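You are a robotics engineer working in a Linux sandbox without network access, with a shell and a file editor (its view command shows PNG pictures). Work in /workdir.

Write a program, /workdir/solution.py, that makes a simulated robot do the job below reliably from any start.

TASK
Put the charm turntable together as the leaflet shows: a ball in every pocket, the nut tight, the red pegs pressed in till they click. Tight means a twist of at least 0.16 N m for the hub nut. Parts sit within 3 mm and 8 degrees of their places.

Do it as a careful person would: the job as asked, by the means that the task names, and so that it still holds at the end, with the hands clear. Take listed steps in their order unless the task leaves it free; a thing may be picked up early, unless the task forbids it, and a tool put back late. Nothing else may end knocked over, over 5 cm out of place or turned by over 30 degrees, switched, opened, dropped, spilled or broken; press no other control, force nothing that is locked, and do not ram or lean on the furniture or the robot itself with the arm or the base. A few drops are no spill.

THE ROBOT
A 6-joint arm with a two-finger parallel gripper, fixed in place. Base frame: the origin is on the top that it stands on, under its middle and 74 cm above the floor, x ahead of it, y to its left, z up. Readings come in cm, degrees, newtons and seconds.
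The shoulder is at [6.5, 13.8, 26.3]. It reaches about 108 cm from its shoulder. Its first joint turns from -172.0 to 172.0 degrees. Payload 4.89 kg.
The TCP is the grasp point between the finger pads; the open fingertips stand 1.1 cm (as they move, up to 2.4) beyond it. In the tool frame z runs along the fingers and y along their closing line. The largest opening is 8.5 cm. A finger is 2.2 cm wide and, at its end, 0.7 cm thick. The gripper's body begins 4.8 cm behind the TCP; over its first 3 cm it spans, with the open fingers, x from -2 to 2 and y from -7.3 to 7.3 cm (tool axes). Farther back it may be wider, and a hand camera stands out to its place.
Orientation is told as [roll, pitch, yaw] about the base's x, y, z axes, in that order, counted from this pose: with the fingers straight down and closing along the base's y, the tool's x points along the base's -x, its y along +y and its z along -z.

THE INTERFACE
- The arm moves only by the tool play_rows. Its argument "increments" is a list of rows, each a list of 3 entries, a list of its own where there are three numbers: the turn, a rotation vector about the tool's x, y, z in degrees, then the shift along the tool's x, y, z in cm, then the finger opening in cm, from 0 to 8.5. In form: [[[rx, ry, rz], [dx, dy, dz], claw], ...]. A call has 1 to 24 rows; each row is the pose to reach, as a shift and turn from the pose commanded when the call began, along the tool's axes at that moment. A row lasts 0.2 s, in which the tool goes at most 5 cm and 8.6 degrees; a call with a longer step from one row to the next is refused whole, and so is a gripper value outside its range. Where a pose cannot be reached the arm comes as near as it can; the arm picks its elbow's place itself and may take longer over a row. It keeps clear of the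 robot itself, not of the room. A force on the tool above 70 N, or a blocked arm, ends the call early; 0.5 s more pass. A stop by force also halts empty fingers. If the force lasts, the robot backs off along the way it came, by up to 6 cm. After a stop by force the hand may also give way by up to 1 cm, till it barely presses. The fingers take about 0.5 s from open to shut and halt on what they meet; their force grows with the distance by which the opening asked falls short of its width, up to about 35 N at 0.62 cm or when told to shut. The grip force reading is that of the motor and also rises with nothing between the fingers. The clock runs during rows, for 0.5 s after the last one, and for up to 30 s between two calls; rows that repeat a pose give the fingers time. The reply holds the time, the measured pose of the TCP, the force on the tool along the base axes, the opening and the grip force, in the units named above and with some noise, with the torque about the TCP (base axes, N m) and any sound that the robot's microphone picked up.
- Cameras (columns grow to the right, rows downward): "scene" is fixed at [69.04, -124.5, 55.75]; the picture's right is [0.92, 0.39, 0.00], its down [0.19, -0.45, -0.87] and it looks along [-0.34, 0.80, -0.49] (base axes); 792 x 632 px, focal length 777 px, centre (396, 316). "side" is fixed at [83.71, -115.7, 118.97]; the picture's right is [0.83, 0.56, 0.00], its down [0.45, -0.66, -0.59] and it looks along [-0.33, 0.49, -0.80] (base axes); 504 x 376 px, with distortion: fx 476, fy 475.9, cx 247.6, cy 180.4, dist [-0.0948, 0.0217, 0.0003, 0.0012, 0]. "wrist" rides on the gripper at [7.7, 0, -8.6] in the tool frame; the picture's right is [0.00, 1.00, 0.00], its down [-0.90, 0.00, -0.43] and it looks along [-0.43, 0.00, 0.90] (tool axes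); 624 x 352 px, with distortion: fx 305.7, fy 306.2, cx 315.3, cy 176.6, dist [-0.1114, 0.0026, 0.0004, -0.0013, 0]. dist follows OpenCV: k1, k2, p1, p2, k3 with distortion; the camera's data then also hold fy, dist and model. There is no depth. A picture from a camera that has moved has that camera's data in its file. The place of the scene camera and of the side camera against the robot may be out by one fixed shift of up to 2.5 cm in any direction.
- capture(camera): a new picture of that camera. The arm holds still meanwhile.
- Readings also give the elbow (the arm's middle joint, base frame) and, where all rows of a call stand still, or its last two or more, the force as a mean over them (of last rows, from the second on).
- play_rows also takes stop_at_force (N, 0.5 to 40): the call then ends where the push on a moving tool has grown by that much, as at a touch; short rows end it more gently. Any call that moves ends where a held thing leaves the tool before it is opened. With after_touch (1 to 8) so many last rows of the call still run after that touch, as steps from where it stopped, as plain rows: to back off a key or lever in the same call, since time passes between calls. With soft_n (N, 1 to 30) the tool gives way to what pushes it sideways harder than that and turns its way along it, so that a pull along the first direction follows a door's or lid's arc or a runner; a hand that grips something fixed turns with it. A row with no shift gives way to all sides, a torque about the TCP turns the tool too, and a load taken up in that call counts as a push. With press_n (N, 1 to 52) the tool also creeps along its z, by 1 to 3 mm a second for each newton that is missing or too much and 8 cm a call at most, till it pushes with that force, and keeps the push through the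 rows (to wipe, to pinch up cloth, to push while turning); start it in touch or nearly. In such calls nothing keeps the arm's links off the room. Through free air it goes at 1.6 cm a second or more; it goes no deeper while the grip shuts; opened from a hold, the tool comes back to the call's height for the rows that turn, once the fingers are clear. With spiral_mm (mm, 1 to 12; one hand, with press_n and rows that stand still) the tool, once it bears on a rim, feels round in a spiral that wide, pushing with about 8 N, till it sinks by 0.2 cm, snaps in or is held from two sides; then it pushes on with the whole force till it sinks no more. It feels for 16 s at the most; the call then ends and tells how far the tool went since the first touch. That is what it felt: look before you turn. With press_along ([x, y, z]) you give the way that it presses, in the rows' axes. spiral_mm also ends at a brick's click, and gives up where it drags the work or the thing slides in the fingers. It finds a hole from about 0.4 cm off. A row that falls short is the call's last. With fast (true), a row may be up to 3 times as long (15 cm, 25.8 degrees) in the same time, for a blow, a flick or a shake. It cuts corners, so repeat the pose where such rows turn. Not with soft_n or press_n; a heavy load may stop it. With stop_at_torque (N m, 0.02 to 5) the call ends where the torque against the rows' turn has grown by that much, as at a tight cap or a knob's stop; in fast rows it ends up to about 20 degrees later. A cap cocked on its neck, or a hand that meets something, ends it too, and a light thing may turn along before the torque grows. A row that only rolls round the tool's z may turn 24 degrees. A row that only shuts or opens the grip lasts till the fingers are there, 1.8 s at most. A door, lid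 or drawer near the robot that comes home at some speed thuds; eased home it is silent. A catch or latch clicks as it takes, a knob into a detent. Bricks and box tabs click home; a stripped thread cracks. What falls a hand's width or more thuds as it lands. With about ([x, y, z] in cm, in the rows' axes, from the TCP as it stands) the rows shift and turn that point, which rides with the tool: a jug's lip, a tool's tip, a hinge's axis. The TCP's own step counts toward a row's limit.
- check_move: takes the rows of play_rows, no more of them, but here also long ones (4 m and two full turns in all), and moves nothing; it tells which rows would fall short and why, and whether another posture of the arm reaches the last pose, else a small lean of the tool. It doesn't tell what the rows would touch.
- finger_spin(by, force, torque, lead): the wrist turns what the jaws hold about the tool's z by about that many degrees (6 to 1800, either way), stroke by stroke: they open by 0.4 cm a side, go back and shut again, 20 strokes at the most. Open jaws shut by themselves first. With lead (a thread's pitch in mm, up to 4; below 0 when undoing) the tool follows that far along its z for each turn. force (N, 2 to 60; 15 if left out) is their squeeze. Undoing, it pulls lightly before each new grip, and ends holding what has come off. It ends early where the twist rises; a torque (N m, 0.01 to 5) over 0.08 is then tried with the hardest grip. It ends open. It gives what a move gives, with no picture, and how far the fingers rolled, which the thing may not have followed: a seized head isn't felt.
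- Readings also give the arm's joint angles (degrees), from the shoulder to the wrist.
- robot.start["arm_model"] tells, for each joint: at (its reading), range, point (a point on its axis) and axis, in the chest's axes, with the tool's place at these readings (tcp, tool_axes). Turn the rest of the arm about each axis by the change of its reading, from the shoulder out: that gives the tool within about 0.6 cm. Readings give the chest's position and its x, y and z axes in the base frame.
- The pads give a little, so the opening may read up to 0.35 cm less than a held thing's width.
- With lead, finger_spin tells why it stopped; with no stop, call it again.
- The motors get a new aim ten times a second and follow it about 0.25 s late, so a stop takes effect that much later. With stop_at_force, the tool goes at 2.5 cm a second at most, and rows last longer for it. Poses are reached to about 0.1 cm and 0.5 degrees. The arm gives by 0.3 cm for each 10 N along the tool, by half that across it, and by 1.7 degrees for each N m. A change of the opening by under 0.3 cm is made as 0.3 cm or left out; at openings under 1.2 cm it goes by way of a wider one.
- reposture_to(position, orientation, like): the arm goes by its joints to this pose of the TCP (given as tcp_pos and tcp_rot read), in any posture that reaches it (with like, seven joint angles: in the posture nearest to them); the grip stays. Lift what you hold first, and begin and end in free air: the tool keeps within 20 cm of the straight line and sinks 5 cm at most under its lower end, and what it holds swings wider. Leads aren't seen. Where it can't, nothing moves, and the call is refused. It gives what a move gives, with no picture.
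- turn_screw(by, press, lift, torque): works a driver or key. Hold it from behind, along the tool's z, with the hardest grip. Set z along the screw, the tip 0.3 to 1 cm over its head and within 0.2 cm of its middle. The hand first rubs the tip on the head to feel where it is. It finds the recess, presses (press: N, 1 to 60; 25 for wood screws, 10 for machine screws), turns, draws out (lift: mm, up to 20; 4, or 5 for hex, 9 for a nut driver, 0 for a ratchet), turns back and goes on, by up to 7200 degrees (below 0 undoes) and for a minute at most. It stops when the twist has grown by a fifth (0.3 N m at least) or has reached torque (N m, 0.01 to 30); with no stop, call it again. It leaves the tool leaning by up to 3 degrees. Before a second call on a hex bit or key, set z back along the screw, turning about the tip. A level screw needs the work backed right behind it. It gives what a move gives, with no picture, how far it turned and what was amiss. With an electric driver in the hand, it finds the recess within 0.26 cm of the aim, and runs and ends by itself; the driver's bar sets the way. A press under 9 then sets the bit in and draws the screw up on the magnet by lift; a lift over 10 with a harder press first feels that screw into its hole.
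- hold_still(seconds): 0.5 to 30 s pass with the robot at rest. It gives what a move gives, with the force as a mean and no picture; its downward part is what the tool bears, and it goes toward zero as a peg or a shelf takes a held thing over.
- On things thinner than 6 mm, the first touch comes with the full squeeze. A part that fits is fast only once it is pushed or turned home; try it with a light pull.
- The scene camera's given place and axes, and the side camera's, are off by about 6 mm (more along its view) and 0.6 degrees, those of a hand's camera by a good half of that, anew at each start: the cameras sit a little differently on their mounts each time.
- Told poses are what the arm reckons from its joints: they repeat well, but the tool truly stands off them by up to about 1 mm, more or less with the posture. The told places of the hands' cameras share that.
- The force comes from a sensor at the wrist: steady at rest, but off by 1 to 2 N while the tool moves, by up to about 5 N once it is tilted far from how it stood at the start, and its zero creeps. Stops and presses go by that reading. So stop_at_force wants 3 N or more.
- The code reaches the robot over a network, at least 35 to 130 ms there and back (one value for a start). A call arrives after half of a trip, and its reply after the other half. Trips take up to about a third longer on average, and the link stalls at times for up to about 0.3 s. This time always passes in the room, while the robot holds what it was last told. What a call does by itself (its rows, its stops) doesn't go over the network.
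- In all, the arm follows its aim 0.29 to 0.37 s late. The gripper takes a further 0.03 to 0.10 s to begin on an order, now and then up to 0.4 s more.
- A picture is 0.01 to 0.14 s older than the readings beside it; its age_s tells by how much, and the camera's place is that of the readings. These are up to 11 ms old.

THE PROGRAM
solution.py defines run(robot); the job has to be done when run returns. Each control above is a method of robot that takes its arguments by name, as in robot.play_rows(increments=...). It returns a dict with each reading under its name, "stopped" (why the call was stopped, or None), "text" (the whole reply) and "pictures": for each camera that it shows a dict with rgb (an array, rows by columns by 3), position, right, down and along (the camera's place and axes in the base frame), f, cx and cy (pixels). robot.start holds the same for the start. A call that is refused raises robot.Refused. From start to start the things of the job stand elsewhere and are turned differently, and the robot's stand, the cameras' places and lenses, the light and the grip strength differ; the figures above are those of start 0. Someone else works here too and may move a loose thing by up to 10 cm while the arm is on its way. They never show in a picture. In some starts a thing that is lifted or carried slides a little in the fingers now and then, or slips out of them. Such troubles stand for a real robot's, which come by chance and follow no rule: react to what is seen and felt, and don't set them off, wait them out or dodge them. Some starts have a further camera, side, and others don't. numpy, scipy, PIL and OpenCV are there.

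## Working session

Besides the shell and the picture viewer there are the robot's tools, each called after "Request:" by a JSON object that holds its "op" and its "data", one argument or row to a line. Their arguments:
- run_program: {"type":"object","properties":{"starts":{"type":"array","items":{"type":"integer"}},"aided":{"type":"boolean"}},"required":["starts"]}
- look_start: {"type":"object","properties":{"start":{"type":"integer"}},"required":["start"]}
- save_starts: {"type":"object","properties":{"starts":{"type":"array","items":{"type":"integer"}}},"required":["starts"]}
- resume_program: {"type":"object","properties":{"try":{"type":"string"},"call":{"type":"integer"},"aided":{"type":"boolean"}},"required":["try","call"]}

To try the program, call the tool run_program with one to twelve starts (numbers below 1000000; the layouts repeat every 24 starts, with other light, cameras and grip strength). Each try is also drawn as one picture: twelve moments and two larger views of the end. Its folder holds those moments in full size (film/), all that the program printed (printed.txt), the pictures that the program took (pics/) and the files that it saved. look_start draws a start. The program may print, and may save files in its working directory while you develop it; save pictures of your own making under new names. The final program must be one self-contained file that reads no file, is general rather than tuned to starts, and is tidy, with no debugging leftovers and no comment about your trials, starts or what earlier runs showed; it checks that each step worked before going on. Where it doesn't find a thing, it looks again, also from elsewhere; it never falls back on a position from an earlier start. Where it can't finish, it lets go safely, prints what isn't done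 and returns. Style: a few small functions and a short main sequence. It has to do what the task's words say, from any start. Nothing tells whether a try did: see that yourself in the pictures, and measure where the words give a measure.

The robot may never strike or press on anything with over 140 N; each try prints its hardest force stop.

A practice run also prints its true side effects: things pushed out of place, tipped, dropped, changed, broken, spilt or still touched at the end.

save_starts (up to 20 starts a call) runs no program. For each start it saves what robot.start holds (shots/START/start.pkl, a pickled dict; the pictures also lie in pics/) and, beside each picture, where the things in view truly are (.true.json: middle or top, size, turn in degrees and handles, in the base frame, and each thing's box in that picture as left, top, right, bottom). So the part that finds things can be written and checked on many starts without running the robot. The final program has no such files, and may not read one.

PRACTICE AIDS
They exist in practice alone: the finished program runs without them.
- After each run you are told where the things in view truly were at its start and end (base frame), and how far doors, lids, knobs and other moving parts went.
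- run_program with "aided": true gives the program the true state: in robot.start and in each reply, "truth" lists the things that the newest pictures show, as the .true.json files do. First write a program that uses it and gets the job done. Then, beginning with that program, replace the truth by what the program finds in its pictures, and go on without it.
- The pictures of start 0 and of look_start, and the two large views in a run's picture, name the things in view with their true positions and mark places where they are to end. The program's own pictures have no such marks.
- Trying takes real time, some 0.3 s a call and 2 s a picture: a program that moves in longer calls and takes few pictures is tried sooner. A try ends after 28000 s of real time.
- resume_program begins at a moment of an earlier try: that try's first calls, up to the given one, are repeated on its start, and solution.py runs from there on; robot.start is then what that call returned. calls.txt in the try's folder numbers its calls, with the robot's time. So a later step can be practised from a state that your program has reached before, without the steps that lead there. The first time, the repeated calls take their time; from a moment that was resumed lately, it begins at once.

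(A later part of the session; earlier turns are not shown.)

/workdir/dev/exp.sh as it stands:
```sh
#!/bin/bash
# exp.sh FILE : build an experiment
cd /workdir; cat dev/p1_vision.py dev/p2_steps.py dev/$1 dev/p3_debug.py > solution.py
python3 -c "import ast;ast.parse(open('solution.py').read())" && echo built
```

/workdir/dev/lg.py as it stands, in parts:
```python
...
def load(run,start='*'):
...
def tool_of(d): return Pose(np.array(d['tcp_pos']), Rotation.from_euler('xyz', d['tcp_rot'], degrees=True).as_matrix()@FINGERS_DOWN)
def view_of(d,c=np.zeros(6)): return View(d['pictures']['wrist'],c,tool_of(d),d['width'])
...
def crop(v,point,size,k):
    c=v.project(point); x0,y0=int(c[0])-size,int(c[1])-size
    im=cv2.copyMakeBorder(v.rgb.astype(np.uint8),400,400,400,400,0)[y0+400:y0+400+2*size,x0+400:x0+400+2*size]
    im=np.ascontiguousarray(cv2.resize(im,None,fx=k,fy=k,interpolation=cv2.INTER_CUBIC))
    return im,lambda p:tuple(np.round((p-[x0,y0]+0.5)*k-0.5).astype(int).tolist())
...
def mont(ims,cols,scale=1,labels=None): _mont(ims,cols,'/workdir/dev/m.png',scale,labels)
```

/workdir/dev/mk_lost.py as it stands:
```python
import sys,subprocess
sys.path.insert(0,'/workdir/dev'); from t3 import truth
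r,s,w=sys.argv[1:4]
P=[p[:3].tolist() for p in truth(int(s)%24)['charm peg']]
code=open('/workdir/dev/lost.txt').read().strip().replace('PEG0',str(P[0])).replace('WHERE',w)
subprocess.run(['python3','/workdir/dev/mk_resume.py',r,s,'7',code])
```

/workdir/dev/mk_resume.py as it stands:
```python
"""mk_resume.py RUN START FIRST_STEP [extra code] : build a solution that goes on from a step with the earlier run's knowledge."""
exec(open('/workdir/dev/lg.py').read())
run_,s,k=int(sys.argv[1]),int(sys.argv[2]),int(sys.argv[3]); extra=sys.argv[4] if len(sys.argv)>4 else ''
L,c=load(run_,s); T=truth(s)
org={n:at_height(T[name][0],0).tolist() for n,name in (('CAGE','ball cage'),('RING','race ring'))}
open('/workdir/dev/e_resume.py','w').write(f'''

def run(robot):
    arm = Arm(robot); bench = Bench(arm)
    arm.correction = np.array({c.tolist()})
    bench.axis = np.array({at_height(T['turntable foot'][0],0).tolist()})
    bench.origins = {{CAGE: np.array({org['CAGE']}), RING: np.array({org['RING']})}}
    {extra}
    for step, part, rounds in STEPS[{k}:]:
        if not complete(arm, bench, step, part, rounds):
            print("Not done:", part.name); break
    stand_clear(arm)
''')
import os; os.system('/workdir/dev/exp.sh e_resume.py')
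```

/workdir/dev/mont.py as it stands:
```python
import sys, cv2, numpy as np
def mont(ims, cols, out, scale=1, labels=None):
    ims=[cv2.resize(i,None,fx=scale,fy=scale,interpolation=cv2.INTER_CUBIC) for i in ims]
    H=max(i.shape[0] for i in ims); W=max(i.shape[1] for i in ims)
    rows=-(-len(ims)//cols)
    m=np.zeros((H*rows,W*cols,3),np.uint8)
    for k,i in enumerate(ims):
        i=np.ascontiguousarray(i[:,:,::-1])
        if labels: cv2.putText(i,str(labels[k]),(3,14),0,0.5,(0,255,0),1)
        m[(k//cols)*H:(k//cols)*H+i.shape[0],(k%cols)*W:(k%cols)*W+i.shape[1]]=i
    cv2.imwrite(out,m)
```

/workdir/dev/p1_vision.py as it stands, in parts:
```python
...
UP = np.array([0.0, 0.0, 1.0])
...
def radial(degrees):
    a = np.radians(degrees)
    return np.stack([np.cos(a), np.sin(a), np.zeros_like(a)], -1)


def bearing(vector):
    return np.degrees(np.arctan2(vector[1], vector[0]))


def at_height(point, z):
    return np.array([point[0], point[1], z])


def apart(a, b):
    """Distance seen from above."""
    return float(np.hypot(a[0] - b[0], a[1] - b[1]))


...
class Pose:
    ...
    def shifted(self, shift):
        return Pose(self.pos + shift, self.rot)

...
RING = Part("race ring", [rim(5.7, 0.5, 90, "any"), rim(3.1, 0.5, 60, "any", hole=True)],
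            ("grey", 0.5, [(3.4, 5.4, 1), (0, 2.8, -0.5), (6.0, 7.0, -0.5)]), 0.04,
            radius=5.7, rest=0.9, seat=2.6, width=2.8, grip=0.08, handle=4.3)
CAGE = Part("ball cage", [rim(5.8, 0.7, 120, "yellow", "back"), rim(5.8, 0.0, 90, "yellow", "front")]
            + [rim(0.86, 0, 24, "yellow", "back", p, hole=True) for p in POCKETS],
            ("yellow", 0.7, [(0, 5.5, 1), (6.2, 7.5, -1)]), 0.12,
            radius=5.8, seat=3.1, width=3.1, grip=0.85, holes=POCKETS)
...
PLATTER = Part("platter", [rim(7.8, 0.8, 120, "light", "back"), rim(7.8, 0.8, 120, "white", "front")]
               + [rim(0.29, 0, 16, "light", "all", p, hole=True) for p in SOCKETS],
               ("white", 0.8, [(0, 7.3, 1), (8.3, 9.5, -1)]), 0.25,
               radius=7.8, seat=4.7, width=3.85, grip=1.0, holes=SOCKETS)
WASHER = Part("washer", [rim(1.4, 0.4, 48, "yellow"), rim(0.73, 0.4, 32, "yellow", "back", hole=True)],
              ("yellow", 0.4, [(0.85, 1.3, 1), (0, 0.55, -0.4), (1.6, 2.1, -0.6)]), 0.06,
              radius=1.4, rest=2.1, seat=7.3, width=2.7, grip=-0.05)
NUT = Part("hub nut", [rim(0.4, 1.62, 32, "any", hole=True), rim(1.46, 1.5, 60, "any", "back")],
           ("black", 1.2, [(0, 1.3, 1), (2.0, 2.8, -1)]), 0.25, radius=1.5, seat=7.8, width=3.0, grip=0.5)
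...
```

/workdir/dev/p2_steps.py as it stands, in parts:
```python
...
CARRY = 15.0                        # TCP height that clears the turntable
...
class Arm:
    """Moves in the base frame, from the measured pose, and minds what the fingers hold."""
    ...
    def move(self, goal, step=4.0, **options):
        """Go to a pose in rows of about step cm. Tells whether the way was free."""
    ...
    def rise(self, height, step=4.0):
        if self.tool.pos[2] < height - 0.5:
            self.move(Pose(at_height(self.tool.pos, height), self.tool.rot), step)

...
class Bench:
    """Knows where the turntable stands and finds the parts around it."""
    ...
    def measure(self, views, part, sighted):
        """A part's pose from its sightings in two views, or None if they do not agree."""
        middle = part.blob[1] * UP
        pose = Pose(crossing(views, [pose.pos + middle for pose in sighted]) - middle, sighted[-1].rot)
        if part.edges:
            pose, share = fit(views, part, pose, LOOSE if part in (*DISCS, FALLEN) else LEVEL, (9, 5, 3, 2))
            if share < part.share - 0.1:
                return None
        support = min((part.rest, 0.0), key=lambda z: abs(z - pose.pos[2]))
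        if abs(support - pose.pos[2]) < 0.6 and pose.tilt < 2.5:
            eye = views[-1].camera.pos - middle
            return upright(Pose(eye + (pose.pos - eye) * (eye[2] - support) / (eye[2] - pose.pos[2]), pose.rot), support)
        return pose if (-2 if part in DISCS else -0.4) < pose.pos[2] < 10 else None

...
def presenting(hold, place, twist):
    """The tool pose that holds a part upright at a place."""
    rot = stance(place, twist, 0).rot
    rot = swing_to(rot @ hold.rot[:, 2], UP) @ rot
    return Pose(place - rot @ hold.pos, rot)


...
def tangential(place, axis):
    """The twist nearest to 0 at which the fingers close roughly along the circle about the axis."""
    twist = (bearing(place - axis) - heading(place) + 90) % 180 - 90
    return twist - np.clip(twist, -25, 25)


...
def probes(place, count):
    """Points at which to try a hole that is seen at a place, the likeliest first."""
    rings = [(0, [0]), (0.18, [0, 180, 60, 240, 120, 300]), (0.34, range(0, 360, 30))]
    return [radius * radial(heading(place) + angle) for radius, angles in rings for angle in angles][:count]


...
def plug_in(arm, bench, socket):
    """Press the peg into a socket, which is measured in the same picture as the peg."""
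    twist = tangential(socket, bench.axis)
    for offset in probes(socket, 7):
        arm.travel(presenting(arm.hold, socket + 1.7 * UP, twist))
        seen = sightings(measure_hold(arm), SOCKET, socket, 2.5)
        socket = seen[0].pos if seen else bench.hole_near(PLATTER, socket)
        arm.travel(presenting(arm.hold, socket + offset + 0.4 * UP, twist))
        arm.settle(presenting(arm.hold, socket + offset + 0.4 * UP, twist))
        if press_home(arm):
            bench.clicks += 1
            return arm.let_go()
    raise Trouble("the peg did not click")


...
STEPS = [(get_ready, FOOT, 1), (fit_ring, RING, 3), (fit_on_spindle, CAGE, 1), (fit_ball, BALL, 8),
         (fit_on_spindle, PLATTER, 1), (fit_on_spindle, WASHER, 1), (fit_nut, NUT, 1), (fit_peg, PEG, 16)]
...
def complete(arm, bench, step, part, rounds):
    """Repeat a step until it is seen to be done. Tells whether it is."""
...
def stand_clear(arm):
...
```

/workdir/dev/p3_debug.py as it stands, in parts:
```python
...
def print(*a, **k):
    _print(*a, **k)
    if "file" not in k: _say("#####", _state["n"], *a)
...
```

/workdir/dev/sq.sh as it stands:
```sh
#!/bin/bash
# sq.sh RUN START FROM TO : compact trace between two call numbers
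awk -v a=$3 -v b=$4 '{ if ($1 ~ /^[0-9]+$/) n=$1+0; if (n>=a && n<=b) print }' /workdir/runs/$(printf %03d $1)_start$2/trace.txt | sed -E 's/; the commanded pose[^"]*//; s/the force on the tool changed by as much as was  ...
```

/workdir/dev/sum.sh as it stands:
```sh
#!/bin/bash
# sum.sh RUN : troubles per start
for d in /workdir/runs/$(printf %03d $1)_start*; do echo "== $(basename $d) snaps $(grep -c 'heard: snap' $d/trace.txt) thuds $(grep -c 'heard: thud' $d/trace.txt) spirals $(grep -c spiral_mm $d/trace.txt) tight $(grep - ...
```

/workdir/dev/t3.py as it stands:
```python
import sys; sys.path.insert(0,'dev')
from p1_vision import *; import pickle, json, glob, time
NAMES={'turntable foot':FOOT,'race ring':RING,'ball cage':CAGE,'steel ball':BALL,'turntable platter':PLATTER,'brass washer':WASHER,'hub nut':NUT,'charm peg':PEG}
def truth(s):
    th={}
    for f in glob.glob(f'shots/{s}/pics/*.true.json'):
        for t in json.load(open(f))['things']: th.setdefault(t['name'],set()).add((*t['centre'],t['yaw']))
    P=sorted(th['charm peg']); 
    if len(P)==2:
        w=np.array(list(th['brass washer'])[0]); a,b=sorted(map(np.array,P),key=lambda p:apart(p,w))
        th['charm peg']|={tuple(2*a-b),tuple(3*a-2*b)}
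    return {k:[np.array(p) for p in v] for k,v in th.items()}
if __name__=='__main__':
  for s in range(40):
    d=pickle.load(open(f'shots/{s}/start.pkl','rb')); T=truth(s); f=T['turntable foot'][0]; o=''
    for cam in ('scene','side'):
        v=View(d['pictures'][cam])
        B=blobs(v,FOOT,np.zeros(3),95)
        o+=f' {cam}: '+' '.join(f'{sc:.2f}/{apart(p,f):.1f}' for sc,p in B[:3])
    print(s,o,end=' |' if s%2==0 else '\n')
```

```bash
cd /workdir && dev/sum.sh 30; X="PIC|look>|free|holes|inspect|recover|fit measure" dev/sq.sh 30 3 1 50 | cut -c1-140 | head -40; python3 dev/mk_lost.py 29 7 "[24.7,-54.3,0]"
```

```text
== 030_start3 snaps 1 thuds 0 spirals 0 tight 0 pegtries 1 surveys 0
62 peg: the peg is not in the fingers
     measure fallen peg [ 17.85 -55.36   0.05] tilt 4.7 [[17.5, -43.1, 7.0], [4.9, 9.1], 0)]
7 stand_up>lay_out>reach>tm 23  [17.21, -58.11, 14.71] [0.1, 11.8, -74.6] F [0.0, 0.3, -0.1] w 5.28 0.1 
8 stand_up>lay_out>reach>tm 7  [16.94, -59.01, 14.57] [-0.1, 14.9, -113.5] F [0.1, -0.1, 0.3] w 5.28 0.1 
9 stand_up>lay_out>reach>move 23 {'saf': 5} [18.05, -56.5, 4.21] [-0.1, 14.9, -113.4] F [-0.2, -0.5, 0.3] w 5.28 0.0 
10 stand_up>lay_out>reach>move 4 {'saf': 5} [18.11, -56.17, 2.76] [-0.1, 14.9, -112.9] F [0.1, -0.6, 0.4] w 5.28 0.0 
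11 stand_up>lay_out>grip 3  [18.09, -56.46, 2.93] [0.0, 14.9, -113.5] F [-0.9, -6.6, 0.0] w 2.17 30.9 
12 stand_up>lay_out>lift>move 14  [17.49, -57.68, 8.59] [-0.1, 15.1, -112.9] F [0.2, -0.3, -0.1] w 2.09 28.7 
13 stand_up>lay_out>travel>rise>move 4  [17.48, -57.67, 14.92] [-0.1, 15.0, -112.9] F [0.0, -0.5, -0.3] w 2.09 28.8 
14 stand_up>lay_out>tm 10  [35.76, -65.62, 15.06] [-4.4, 13.4, -121.2] F [-0.1, -0.3, -0.1] w 2.09 28.4 
15 stand_up>lay_out>tm 12 {'saf': 8} [35.72, -65.72, 4.33] [-4.6, 13.0, -120.7] F [0.1, -0.6, 0.4] w 2.09 28.3 
16 stand_up>lay_out>lower>move 9 {'saf': 4.0} [35.72, -65.75, 2.96] [-4.6, 13.0, -120.7] F [0.0, -0.7, 0.9] w 2.05 28.4 ["row 8: force"]
17 stand_up>lay_out>let_go>move 2  [35.73, -65.75, 3.06] [-4.6, 13.0, -120.7] F [0.0, -0.2, 0.2] w 2.05 28.2 
18 stand_up>lay_out>let_go>grip 3  [35.73, -65.75, 3.06] [-4.6, 13.0, -120.7] F [0.0, -0.3, 0.0] w 3.31 0.1 
19 stand_up>lay_out>let_go>rise>move 7  [35.7, -65.66, 15.04] [-4.6, 13.0, -120.7] F [0.0, -0.6, -0.2] w 3.31 0.0 
     measure fallen peg [ 35.96 -65.19  -0.05] tilt 8.7 [[25.4, -43.2, 7.0], [4.9, 9.1], 0)]
25 stand_up>lay_out>reach>travel>rise>move 4  [35.43, -64.52, 15.03] [0.0, -0.1, -76.2] F [-0.1, -0.2, -0.5] w 2.74 0.2 
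26 stand_up>lay_out>reach>tm 12  [35.95, -65.2, 14.98] [-0.1, 0.0, -151.6] F [-0.3, 0.3, 0.2] w 2.74 0.0 
27 stand_up>lay_out>reach>tm 10 {'saf': 8} [35.94, -65.24, 6.57] [0.2, 0.1, -151.9] F [-0.3, -0.1, 0.3] w 2.74 0.1 
28 stand_up>lay_out>reach>move 10 {'saf': 5} [36.01, -65.21, 2.59] [0.2, 0.1, -151.4] F [-0.5, 0.0, 0.2] w 2.74 0.1 
29 stand_up>lay_out>grip 3  [36.01, -65.2, 2.63] [0.2, 0.1, -151.4] F [-0.2, 0.1, 1.2] w 1.37 30.9 
30 stand_up>lay_out>lift>move 13  [36.03, -65.2, 8.54] [0.1, 0.1, -151.4] F [-0.3, -0.2, -0.2] w 1.37 30.7 
31 stand_up>lay_out>travel>rise>move 4  [36.04, -65.19, 15.02] [0.1, 0.1, -151.4] F [0.0, -0.4, -0.3] w 1.37 30.9 
32 stand_up>lay_out>tm 7  [35.83, -64.56, 15.0] [-0.4, -8.8, -179.6] F [-0.4, -0.2, -0.2] w 1.37 30.2 
33 stand_up>lay_out>tm 12 {'saf': 8} [35.86, -64.51, 4.09] [-0.4, -8.8, -179.6] F [-0.1, 0.2, 0.2] w 1.37 30.2 
34 stand_up>lay_out>lower>move 9 {'saf': 4.0} [35.85, -64.48, 2.73] [-0.4, -8.8, -179.6] F [-0.5, -0.2, 1.5] w 1.37 30.7 ["row 9: force"]
35 stand_up>lay_out>let_go>move 2  [35.85, -64.5, 2.83] [-0.4, -8.8, -179.6] F [-0.5, 0.1, 0.2] w 1.33 30.6 
36 stand_up>lay_out>let_go>grip 3  [35.85, -64.5, 2.83] [-0.4, -8.8, -179.6] F [-0.4, 0.0, -0.1] w 2.58 0.0 
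37 stand_up>lay_out>let_go>rise>move 8  [35.85, -64.48, 15.0] [-0.4, -8.8, -179.6] F [-0.2, -0.1, -0.6] w 2.58 0.0 
     measure fallen peg [ 35.33 -64.37  -0.02] tilt 5.9 [[25.4, -43.2, 7.0], [4.9, 9.1], 0)]
43 stand_up>find>follow_hints>rise>move 4  [35.32, -64.47, 15.03] [0.0, 0.0, -76.3] F [-0.3, -0.1, -0.2] w 2.58 0.1 
     measure hole in the peg block [ 30.75 -81.14   1.4 ] tilt 0.0 []
49 stand_up>find>follow_hints>rise>move 3  [30.5, -81.15, 15.06] [0.1, 0.5, -82.4] F [-0.4, 0.1, -0.2] w 1.33 0.1 
built
```

```bash
cd /workdir && X="PIC|look>|free|holes|inspect|recover|fit measure" dev/sq.sh 30 3 55 64 | cut -c1-170; sed -i 's/if abs(support - pose.pos\[2\]) < 0.6 and pose.tilt < 2.5:/if abs(support - pose.pos[2]) < 0.6 and pose.tilt < (12 if part is FALLEN else 2.5):/' dev/p2_steps.py; python3 dev/mk_lost.py 29 7 "[24.7,-54.3,0]"
```

```text
55 stand_up>grasp>reach>travel>rise>move 4  [35.27, -64.44, 14.95] [-0.3, 0.0, -76.2] F [-0.2, 0.0, -0.3] w 1.71 0.0 
56 stand_up>grasp>reach>tm 19  [38.62, -64.42, 15.06] [0.1, 50.0, -1.2] F [-0.2, 0.3, -1.0] w 1.71 0.0 
57 stand_up>grasp>reach>tm 10 {'saf': 8} [38.55, -64.5, 6.59] [0.0, 50.0, -1.2] F [-0.3, 0.8, -0.9] w 1.71 0.1 
58 stand_up>grasp>reach>move 10 {'saf': 5} [38.65, -64.45, 2.55] [0.0, 50.0, -1.3] F [0.2, 0.7, -0.1] w 1.71 0.0 
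59 stand_up>grasp>grip 3  [38.65, -64.45, 2.55] [0.0, 50.0, -1.3] F [0.4, 0.4, -0.4] w 0.42 27.1 
60 stand_up>lift>move 6  [38.65, -64.44, 4.53] [0.0, 50.0, -1.3] F [-0.1, 0.5, -1.2] w 0.42 26.2 
61 stand_up>travel>rise>move 6  [38.6, -64.33, 16.58] [0.0, 50.0, -1.3] F [-0.1, 0.6, -1.3] w 0.42 26.3 
62 stand_up>tm 23  [35.98, -70.22, 16.68] [0.0, 15.3, -32.5] F [0.2, 0.0, -0.3] w 0.0 23.3 ['row 10: the held thing left the tool
##### 62 peg: the peg is not in the fingers
built
```

Request:
{"op": "resume_program", "data": {
  "try": "runs/029_start7",
  "call": 450,
  "aided": true
}}

```text
start 7: the program ran to its end; ended at 1943 s after 408 calls; force stops 0; side effects: vt peg3 on the floor; picture: runs/031_start7/film.png
truly, at the start (base frame, cm): turntable foot middle [28.2, -49.1, 4.6], turned 85.0 degrees; race ring middle [22.6, -66.2, 1.2], turned 93.0 degrees; ball cage middle [36.6, -68.3, 0.8], turned 94.0 degrees; steel ball middle [45.1, -32.7, 1.9], turned 115.0 degrees; steel ball middle [43.3, -28.9, 1.9], turned 115.0 degrees; steel ball middle [41.6, -25.1, 1.9], turned 115.0 degrees; steel ball middle [39.8, -21.2, 1.9], turned 115.0 degrees; steel ball middle [41.2, -34.5, 1.9], turned 115.0 degrees; steel ball middle [39.5, -30.6, 1.9], turned 115.0 degrees; steel ball middle [37.7, -26.8, 1.9], turned 115.0 degrees; steel ball middle [36.0, -23.0, 1.9], turned 115.0 degrees; turntable platter middle [20.9, -29.2, 1.3], turned 78.0 degrees; brass washer middle [11.7, -84.9, 2.3], turned 104.0 degrees; hub nut middle [40.1, -56.4, 0.9], turned 76.0 degrees; charm peg middle [32.6, -79.9, 2.9], turned 104.0 degrees; charm peg middle [27.7, -81.1, 2.9], turned 104.0 degrees
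truly, at the end (base frame, cm): turntable foot middle [28.2, -49.1, 4.6], turned 85.0 degrees; race ring middle [28.2, -49.1, 2.9], turned 101.0 degrees; ball cage middle [28.2, -49.1, 3.9], turned 90.0 degrees; steel ball middle [32.6, -49.1, 3.9], turned 139.0 degrees; steel ball middle [23.8, -49.1, 3.9], turned 144.0 degrees; steel ball middle [28.2, -53.5, 3.9], turned 67.0 degrees; steel ball middle [31.4, -52.2, 3.9], turned 93.0 degrees; steel ball middle [31.4, -45.9, 3.9], turned 63.0 degrees; steel ball middle [25.2, -52.2, 3.9], turned 63.0 degrees; steel ball middle [25.1, -46.1, 3.9], turned 104.0 degrees; steel ball middle [28.2, -44.7, 3.9], turned 92.0 degrees; turntable platter middle [28.3, -49.1, 6.0], turned 83.0 degrees; brass washer middle [28.3, -49.1, 7.5], turned 122.0 degrees; hub nut middle [28.2, -49.1, 8.7], turned -74.0 degrees; charm peg middle [32.7, -45.6, 7.0], turned 68.0 degrees; charm peg middle [24.8, -44.7, 7.0], turned 111.0 degrees
peg: the peg is not in the fingers
peg: the peg was not found
Not done: peg
```

```bash
cd /workdir && dev/sum.sh 31;  python3 dev/mk_lost.py 29 11 "[44.8,79,0]"
```

```text
== 031_start7 snaps 0 thuds 1 spirals 0 tight 0 pegtries 0 surveys 4
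215 peg: the peg is not in the fingers
407 peg: the peg was not found
407 Not done: peg
built
```

Request:
{"op": "resume_program", "data": {
  "try": "runs/029_start11",
  "call": 463,
  "aided": true
}}

```text
start 11: the program ran to its end; ended at 1299 s after 164 calls; force stops 0; side effects: none; picture: runs/032_start11/film.png
truly, at the start (base frame, cm): turntable foot middle [28.3, 40.9, 4.6], turned -136.0 degrees; race ring middle [48.9, 45.2, 1.2], turned -142.0 degrees; ball cage middle [32.5, 58.9, 0.8], turned -136.0 degrees; steel ball middle [7.8, 40.9, 1.9], turned -112.0 degrees; steel ball middle [6.3, 37.0, 1.9], turned -112.0 degrees; steel ball middle [4.7, 33.1, 1.9], turned -112.0 degrees; steel ball middle [3.2, 29.2, 1.9], turned -112.0 degrees; steel ball middle [11.7, 39.3, 1.9], turned -112.0 degrees; steel ball middle [10.2, 35.4, 1.9], turned -112.0 degrees; steel ball middle [8.6, 31.5, 1.9], turned -112.0 degrees; steel ball middle [7.1, 27.6, 1.9], turned -112.0 degrees; turntable platter middle [17.5, 16.2, 1.3], turned -126.0 degrees; brass washer middle [51.3, 58.6, 2.3], turned -162.0 degrees; hub nut middle [23.4, 52.0, 0.9], turned -113.0 degrees; charm peg middle [44.8, 79.1, 2.9], turned -162.0 degrees; charm peg middle [46.3, 74.3, 2.9], turned -162.0 degrees
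truly, at the end (base frame, cm): turntable foot middle [28.3, 40.9, 4.6], turned -136.0 degrees; race ring middle [28.4, 40.9, 2.9], turned -133.0 degrees; ball cage middle [28.3, 40.9, 3.9], turned -146.0 degrees; steel ball middle [24.6, 38.4, 3.9], turned -135.0 degrees; steel ball middle [25.8, 44.6, 3.9], turned -84.0 degrees; steel ball middle [31.9, 43.3, 3.9], turned -136.0 degrees; steel ball middle [30.8, 37.3, 3.9], turned -83.0 degrees; steel ball middle [32.6, 40.0, 3.9], turned -160.0 degrees; steel ball middle [24.0, 41.7, 3.9], turned -158.0 degrees; steel ball middle [29.1, 45.1, 3.9], turned -117.0 degrees; steel ball middle [27.4, 36.6, 3.9], turned -116.0 degrees; turntable platter middle [28.3, 40.9, 6.0], turned -100.0 degrees; brass washer middle [28.3, 40.9, 7.5], turned -155.0 degrees; hub nut middle [28.3, 40.9, 8.7], turned 69.0 degrees; charm peg middle [31.5, 36.3, 7.0], turned -54.0 degrees; charm peg middle [23.7, 37.7, 7.0], turned -168.0 degrees
peg: the peg is not in the fingers
```

```bash
cd /workdir && dev/sum.sh 32; for a in "31 7" "32 11"; do X="PIC|look>|free|holes|inspect|recover|fit measure |rise|tm|press_home|settle" dev/sq.sh $a 1 200 | cut -c1-130 | head -30; done
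```

```text
== 032_start11 snaps 1 thuds 1 spirals 0 tight 0 pegtries 1 surveys 0
71 peg: the peg is not in the fingers
     measure fallen peg [ 21.7  -56.63   0.  ] tilt 0.0 [[24.8, -44.7, 7.0], [4.9, 9.1], 0)]
     measure fallen peg [ 21.73 -56.59   0.  ] tilt 0.0 [[24.8, -44.7, 7.0], [4.9, 9.1], 0)]
15 stand_up>lay_out>reach>move 13 {'saf': 5} [21.05, -56.8, 2.73] [0.0, -15.2, 49.3] F [-0.1, -0.1, -0.1] w 4.41 0.2 
16 stand_up>lay_out>grip 3  [21.04, -56.8, 2.73] [0.0, -15.2, 49.3] F [-0.1, -0.1, -0.4] w 1.37 40.3 
17 stand_up>lay_out>lift>move 14  [20.03, -57.98, 8.48] [0.0, -15.2, 49.3] F [-0.4, 0.5, -0.8] w 1.37 39.8 
22 stand_up>lay_out>lower>move 9 {'saf': 4.0} [37.37, -68.39, 2.62] [0.0, -15.2, -153.4] F [-0.3, -0.2, 0.5] w 1.37 39.7 ["row 9: 
23 stand_up>lay_out>let_go>move 2  [37.34, -68.38, 2.7] [0.0, -15.2, -153.4] F [-0.3, 0.1, -0.2] w 1.37 39.2 
24 stand_up>lay_out>let_go>grip 3  [37.34, -68.39, 2.69] [0.0, -15.2, -153.4] F [-0.5, 0.0, 0.1] w 2.74 0.1 
     measure fallen peg [ 37.01 -68.42   0.  ] tilt 0.0 [[32.7, -45.6, 7.0], [4.9, 9.1], 0)]
34 stand_up>lay_out>reach>move 10 {'saf': 5} [37.06, -68.43, 2.6] [-0.2, 0.3, -148.5] F [-0.3, 0.0, 0.0] w 2.74 0.1 
35 stand_up>lay_out>grip 3  [37.06, -68.43, 2.6] [-0.2, 0.3, -148.5] F [-0.3, 0.1, -0.1] w 1.37 40.0 
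36 stand_up>lay_out>lift>move 14  [37.07, -68.42, 8.58] [-0.2, 0.3, -148.5] F [-0.6, 0.2, -0.3] w 1.37 38.9 
40 stand_up>lay_out>lower>move 9 {'saf': 4.0} [36.56, -68.33, 2.59] [0.0, 0.5, 171.5] F [-0.3, 0.4, 0.3] w 1.37 40.4 ["row 9: forc
41 stand_up>lay_out>let_go>move 2  [36.55, -68.32, 2.68] [0.0, 0.5, 171.5] F [0.1, 0.4, -0.2] w 1.37 39.9 
42 stand_up>lay_out>let_go>grip 3  [36.55, -68.32, 2.68] [0.0, 0.5, 171.5] F [-0.2, 0.2, -0.6] w 2.7 0.0 
     measure fallen peg [ 36.41 -68.98   0.  ] tilt 0.0 [[32.7, -45.6, 7.0], [4.9, 9.1], 0)]
     measure hole in the peg block [ 27.67 -81.05   1.4 ] tilt 0.0 []
     measure fallen peg [ 36.39 -68.98   0.  ] tilt 0.0 [[32.7, -45.6, 7.0], [4.9, 9.1], 0)]
64 stand_up>grasp>reach>move 10 {'saf': 5} [39.67, -69.52, 2.55] [-0.7, 50.1, -9.5] F [-0.1, -0.1, -0.1] w 1.67 0.0 
65 stand_up>grasp>grip 3  [39.68, -69.53, 2.58] [0.0, 49.9, -9.0] F [0.8, -0.3, 0.7] w 0.42 36.3 
66 stand_up>lift>move 6  [39.7, -69.5, 4.53] [0.1, 49.9, -9.0] F [0.3, 0.2, -0.3] w 0.42 36.4 
     fit measure_hold peg [ 27.6  -80.98   2.28] tilt 0.2 share 0.96 moved [-0.02  0.08 -0.07] [[32.7, -45.6, 7.0], [4.9, 9.1], 0)
72 stand_up>move 2  [27.45, -79.28, 6.55] [0.5, -40.0, -84.7] F [-0.3, 0.2, 0.4] w 0.42 36.2 
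73 stand_up>lower>move 15 {'saf': 3} [27.48, -79.28, 5.57] [0.5, -40.0, -84.6] F [-0.1, 0.0, 1.1] w 0.42 35.0 ["row 14: force"]
74 stand_up>let_go>move 2  [27.38, -79.22, 5.66] [0.5, -40.0, -84.7] F [0.1, 0.3, 0.4] w 0.42 35.9 
75 stand_up>let_go>grip 3  [27.38, -79.22, 5.66] [0.5, -40.0, -84.7] F [-0.1, 0.2, 0.7] w 1.67 0.0 
     measure fallen peg None
     measure fallen peg None
     measure fallen peg None
118 find>survey>move 5  [26.31, -30.35, 29.93] [-0.1, -0.3, -77.7] F [-0.3, 0.0, -0.5] w 2.7 0.1 
     measure fallen peg [45.48 80.33  1.39] tilt 5.7 [[44.9, 80.6, 2.1], [1.2, 3.0], 90)]
     measure fallen peg [45.45 80.38  1.38] tilt 8.9 [[44.9, 80.6, 2.1], [1.2, 3.0], 90)]
16 stand_up>lay_out>reach>move 10 {'saf': 5} [45.4, 80.37, 3.94] [1.9, -0.7, -15.8] F [0.3, 0.3, 1.2] w 2.68 0.0 
17 stand_up>lay_out>grip 3  [45.41, 80.37, 3.95] [1.9, -0.7, -15.8] F [0.2, 0.3, 1.2] w 1.36 42.3 
18 stand_up>lay_out>lift>move 13  [45.42, 80.37, 9.98] [1.9, -0.7, -15.8] F [0.1, -0.1, 0.3] w 1.36 41.9 
22 stand_up>lay_out>lower>move 9 {'saf': 4.0} [32.16, 59.22, 2.63] [0.8, -9.7, -40.0] F [0.2, 0.4, 1.6] w 1.36 41.8 ["row 9: force
23 stand_up>lay_out>let_go>move 2  [32.16, 59.21, 2.74] [0.8, -9.7, -40.0] F [0.1, 0.2, 0.6] w 1.36 41.5 
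24 stand_up>lay_out>let_go>grip 3  [32.16, 59.21, 2.74] [0.8, -9.7, -40.0] F [-0.1, 0.1, 0.7] w 2.72 0.1 
     measure fallen peg [32.72 58.68  0.  ] tilt 0.0 [[32.2, 59.2, 0.7], [-0.2, 1.6], 90)]
     measure hole in the peg block [44.72 78.99  1.4 ] tilt 0.0 []
     measure fallen peg [32.81 58.72  0.  ] tilt 0.0 [[32.2, 59.2, 0.7], [-0.2, 1.6], 90)]
46 stand_up>grasp>reach>move 10 {'saf': 5} [30.29, 60.97, 2.48] [0.2, 50.0, 138.5] F [-1.1, 2.3, 1.3] w 1.72 0.1 
47 stand_up>grasp>grip 3  [30.29, 60.96, 2.5] [-0.4, 49.7, 138.0] F [-0.7, 2.3, 1.3] w 0.4 37.7 
48 stand_up>lift>move 6  [30.29, 60.94, 4.49] [-0.4, 49.7, 138.0] F [-1.0, 2.0, 0.0] w 0.4 38.1 
     fit measure_hold peg [44.71 78.92  2.43] tilt 0.1 share 0.82 moved [-0.02  0.   -0.01] [[44.8, 78.9, 4.6], [2.5, 6.7], 0)] 
54 stand_up>move 3  [43.67, 77.53, 6.53] [-0.2, -40.2, 55.1] F [-1.0, 1.4, 1.7] w 0.4 36.6 
55 stand_up>lower>move 15 {'saf': 3} [43.64, 77.52, 5.47] [-0.2, -40.5, 55.1] F [-1.0, 2.1, 2.3] w 0.4 38.0 ["row 15: force"]
56 stand_up>let_go>move 2  [43.65, 77.53, 5.54] [-0.2, -40.4, 55.1] F [-1.5, 1.5, 1.9] w 0.4 37.4 
57 stand_up>let_go>grip 3  [43.65, 77.53, 5.54] [-0.2, -40.4, 55.1] F [-1.2, 2.0, 2.1] w 1.68 0.1 
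     measure peg [44.73 79.    0.8 ] tilt 0.0 [[44.8, 79.1, 2.9], [0.8, 5.0], 0)]
67 take>grasp>reach>move 10 {'saf': 5} [44.8, 79.17, 5.79] [0.1, 0.1, 55.1] F [-0.3, -0.4, 0.8] w 1.68 0.2 
68 take>grasp>grip 3  [44.81, 79.14, 5.77] [-0.4, -0.2, 55.1] F [0.1, 0.0, 0.8] w 0.4 37.6 
69 take>lift>move 6  [44.8, 79.13, 7.78] [-0.4, -0.2, 55.1] F [-0.2, -0.1, 0.0] w 0.4 38.2 
##### 71 peg: the peg is not in the fingers
     fit measure_axis platter [28.25 40.85  4.72] tilt 0.0 share 0.72 moved [0.03 0.03 0.02] [[28.3, 40.9, 6.0], [4.7, 7.3], 0)] 
     measure fallen peg [37.96 46.47  0.  ] tilt 0.0 [[38.4, 45.8, 0.7], [-0.2, 1.5], 90)]
     measure fallen peg [38.01 46.36  0.  ] tilt 0.0 [[38.4, 45.8, 0.7], [-0.2, 1.5], 90)]
93 stand_up>lay_out>reach>move 10 {'saf': 5} [38.35, 45.73, 2.52] [0.0, -0.1, 29.5] F [0.0, -0.1, 0.7] w 5.68 0.0 
94 stand_up>lay_out>grip 3  [38.35, 45.73, 2.54] [-0.2, 0.0, 29.3] F [0.0, 0.2, 0.4] w 4.2 41.8 
95 stand_up>lay_out>lift>move 13  [38.35, 45.73, 8.54] [-0.2, 0.0, 29.3] F [-0.2, 0.0, 0.0] w 4.2 41.6 
```

```bash
cd /workdir && X="PIC|look>|free|holes|inspect|fit measure |survey|settle" dev/sq.sh 31 7 75 216 | cut -c1-150 | grep -v "find>follow\|reach>t" | head -44; cat > dev/t21.py <<'E'
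exec(open('/workdir/dev/lg.py').read())
L,_=load(31,7); c=load(29,7)[1]; ims=[];lab=[]
pt=np.array([27.7,-81,1.4])
for t,d in L:
    n=int(t.split()[0])
    if 68<n<215 and apart(tool_of(d).pos,pt)<10 and len(ims)<6:
        v=view_of(d,c); im,f=crop(v,pt,100,2); ims.append(im); lab.append(t[:30])
mont(ims,3,1,lab)
E
python3 dev/t21.py
```

```text
75 stand_up>let_go>grip 3  [27.38, -79.22, 5.66] [0.5, -40.0, -84.7] F [-0.1, 0.2, 0.7] w 1.67 0.0 
76 stand_up>let_go>rise>move 6  [27.48, -79.23, 15.02] [0.5, -40.0, -84.7] F [-0.2, -0.1, 0.5] w 1.67 0.1 
     measure fallen peg None
     measure fallen peg None
     measure fallen peg None
     measure fallen peg [ 32.11 -84.81   0.  ] tilt 0.0 [[32.7, -45.6, 7.0], [4.9, 9.1], 0)]
153 follow_hints>rise>move 4  [32.11, -84.85, 14.95] [0.0, 0.3, -81.7] F [-0.3, 0.2, -0.9] w 2.7 0.1 
     measure fallen peg [ 32.06 -84.79   0.  ] tilt 0.0 [[32.7, -45.6, 7.0], [4.9, 9.1], 0)]
162 stand_up>lay_out>reach>move 10 {'saf': 5} [32.06, -84.76, 2.59] [-0.1, 0.2, -101.0] F [-0.1, -0.1, -0.3] w 2.7 0.1 
163 stand_up>lay_out>grip 3  [32.05, -84.76, 2.59] [0.4, 0.0, -101.0] F [0.2, -0.1, -0.3] w 1.37 39.6 
164 stand_up>lay_out>lift>move 14  [32.05, -84.84, 8.57] [0.4, 0.0, -101.0] F [-0.3, -0.1, -0.2] w 1.37 40.1 
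165 stand_up>lay_out>travel>rise>move 4  [32.07, -84.84, 15.02] [0.4, 0.0, -101.0] F [0.0, 0.2, -0.6] w 1.33 39.7 
166 stand_up>lay_out>tm 15  [36.58, -68.28, 14.97] [0.5, 0.2, -8.5] F [-0.6, -0.3, -0.4] w 1.33 39.2 
167 stand_up>lay_out>tm 12 {'saf': 8} [36.57, -68.29, 4.16] [0.5, 0.2, -8.5] F [0.1, 0.1, -0.5] w 1.33 39.8 
168 stand_up>lay_out>lower>move 9 {'saf': 4.0} [36.56, -68.32, 2.58] [0.5, 0.2, -8.5] F [-0.1, -0.3, 0.3] w 1.33 39.8 ["row 9: force"]
169 stand_up>lay_out>let_go>move 2  [36.57, -68.32, 2.69] [0.5, 0.2, -8.5] F [-0.5, -0.1, -0.4] w 1.33 40.1 
170 stand_up>lay_out>let_go>grip 3  [36.57, -68.32, 2.69] [0.5, 0.2, -8.5] F [-0.4, -0.2, -0.4] w 2.58 0.1 
171 stand_up>lay_out>let_go>rise>move 8  [36.54, -68.29, 14.95] [0.5, 0.2, -8.5] F [-0.4, 0.1, -0.7] w 2.58 0.0 
     measure fallen peg [ 36.52 -68.25   0.  ] tilt 0.0 [[32.7, -45.6, 7.0], [4.9, 9.1], 0)]
     measure hole in the peg block [ 27.66 -81.03   1.4 ] tilt 0.0 []
     measure fallen peg [ 36.5  -68.26   0.  ] tilt 0.0 [[32.7, -45.6, 7.0], [4.9, 9.1], 0)]
192 stand_up>grasp>reach>move 10 {'saf': 5} [39.75, -68.7, 2.51] [0.1, 50.1, -8.3] F [0.4, -0.3, -0.2] w 1.71 0.0 
193 stand_up>grasp>grip 3  [39.75, -68.7, 2.53] [-0.2, 49.6, -8.4] F [0.7, -0.8, -0.1] w 0.42 36.1 
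194 stand_up>lift>move 5  [39.74, -68.69, 4.52] [-0.2, 49.6, -8.5] F [0.2, -0.6, -0.7] w 0.42 36.0 
195 stand_up>travel>rise>move 6  [39.82, -68.82, 16.64] [0.0, 49.9, -8.2] F [0.6, -0.5, -0.6] w 0.42 35.5 
196 stand_up>tm 23  [28.56, -78.33, 16.54] [0.1, -32.8, -77.9] F [-0.2, -0.1, -0.1] w 0.42 36.1 
197 stand_up>tm 3  [27.53, -79.18, 16.59] [0.2, -40.7, -84.4] F [-0.2, -0.3, -0.1] w 0.42 36.0 
198 stand_up>tm 11 {'saf': 8} [27.49, -79.13, 7.07] [0.1, -40.1, -84.2] F [-0.4, -0.3, 0.2] w 0.42 36.4 
     fit measure_hold peg [ 27.66 -80.92   2.34] tilt 0.3 share 0.96 moved [-0.02  0.05 -0.04] [[32.7, -45.6, 7.0], [4.9, 9.1], 0)] 
200 stand_up>move 3  [27.45, -79.21, 6.57] [0.1, -40.1, -84.2] F [-0.4, -0.3, 0.2] w 0.42 35.3 
201 stand_up>lower>move 16 {'saf': 3} [27.47, -79.22, 5.48] [0.1, -40.3, -84.3] F [0.0, -0.2, 1.0] w 0.42 35.8 ["row 15: force"]
202 stand_up>let_go>move 2  [27.47, -79.21, 5.59] [0.1, -40.2, -84.3] F [0.1, -0.5, 0.1] w 0.42 35.6 
203 stand_up>let_go>grip 3  [27.47, -79.21, 5.59] [0.1, -40.3, -84.3] F [0.1, -0.3, 0.5] w 1.67 0.1 
204 stand_up>let_go>rise>move 6  [27.46, -79.22, 14.98] [0.1, -40.2, -84.3] F [-0.3, -0.3, 0.0] w 1.67 0.0 
     measure peg [ 27.62 -81.09   0.8 ] tilt 0.0 [[32.7, -45.6, 7.0], [4.9, 9.1], 0)]
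213 take>grasp>reach>move 10 {'saf': 5} [27.71, -81.1, 5.85] [0.1, 0.1, -84.6] F [-0.5, -0.2, -0.4] w 1.67 0.2 
214 take>grasp>grip 3  [27.71, -81.1, 5.85] [0.1, 0.1, -84.6] F [-0.3, -0.3, -0.2] w 0.42 36.1 
215 take>lift>move 6  [27.68, -81.17, 7.84] [0.1, 0.1, -84.6] F [-0.5, -0.5, -0.7] w 0.0 32.2 ['row 6: the held thing left the tool
##### 215 peg: the peg is not in the fingers
216 recover>rise>move 5  [27.69, -81.18, 15.01] [0.1, 0.1, -84.6] F [-0.5, -0.6, -0.8] w 0.0 32.3 ['heard: thud, thud']
```

View /workdir/dev/m.png

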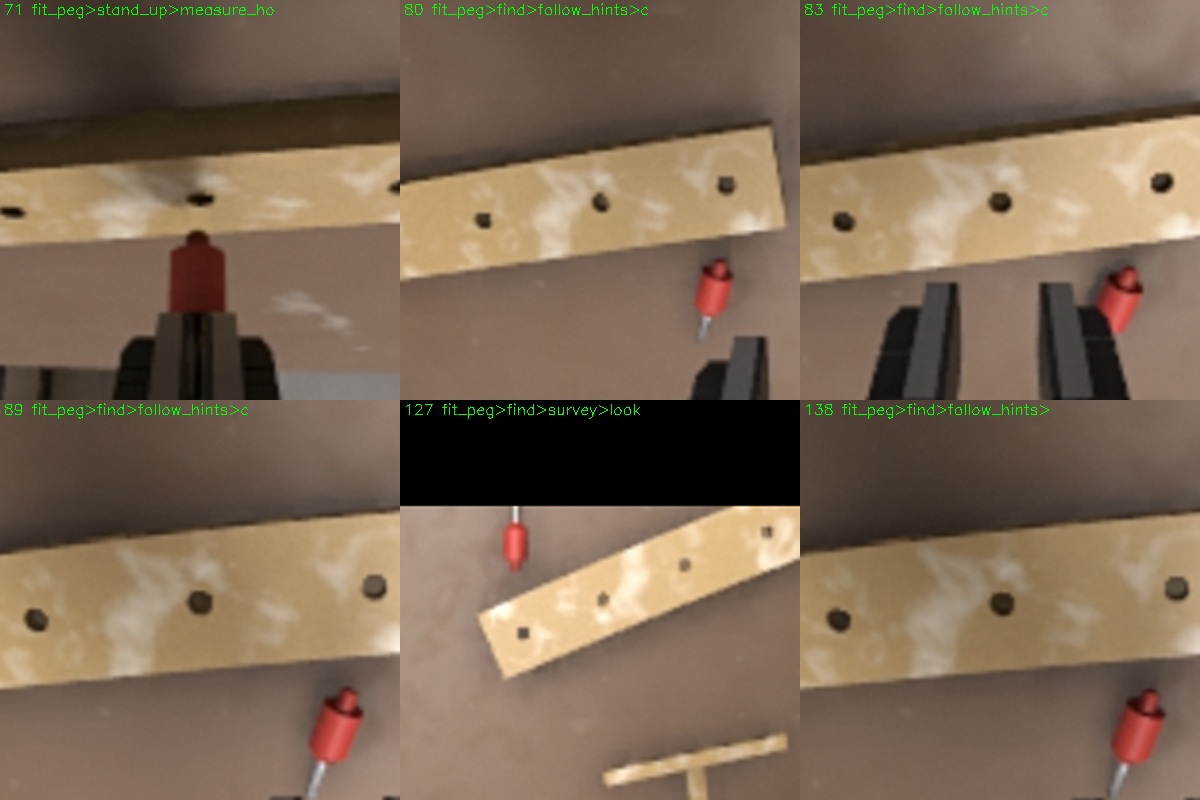

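```bash
cd /workdir && python3 - <<'E'
p='dev/p2_steps.py'; s=open(p).read()
def rep(a,b):
    global s
    assert s.count(a)==1,(s.count(a),a); s=s.replace(a,b)
rep('''    twist = tangential(socket, bench.axis)
    for offset in probes(socket, 7):''','''    twist = tangential(socket, bench.axis)
    arm.move(Pose(bench.axis + 14 * radial(bearing(arm.tool.pos - bench.axis)) + CARRY * UP, arm.tool.rot), 2.5)
    for offset in probes(socket, 7):''')
open(p,'w').write(s)
E
cat > dev/e_drop.py <<'E'

def run(robot):
    arm = Arm(robot); bench = Bench(arm)
    rng = np.random.default_rng(int(abs(robot.start["pictures"]["wrist"]["rgb"].astype(int).sum())) % 9973)
    inner, todo = bring, {RING, CAGE, PLATTER, WASHER, NUT}
    def dropping(arm, place, twist=0.0):
        if arm.load not in todo: return inner(arm, place, twist)
        todo.discard(arm.load)
        arm.rise(CARRY, 2.5)
        goal = presenting(arm.hold, place, twist); away = arm.tool.pos - goal.pos; way = radial(bearing(away))
        d = rng.uniform(2, 13); print("DROP", arm.load.name, round(d, 1))
        arm.move(Pose(at_height(goal.pos + (d + 1) * way, CARRY), arm.tool.rot), 2.5); arm.opening = arm.width + 1.5
        arm.move(arm.tool.shifted(-1.5 * way), 1.0)
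    globals()['bring'] = dropping
    for step, part, rounds in STEPS[:7]:
        if not complete(arm, bench, step, part, rounds):
            print("Not done:", part.name); break
    stand_clear(arm)
E
dev/exp.sh e_drop.py
```

```text
built
```

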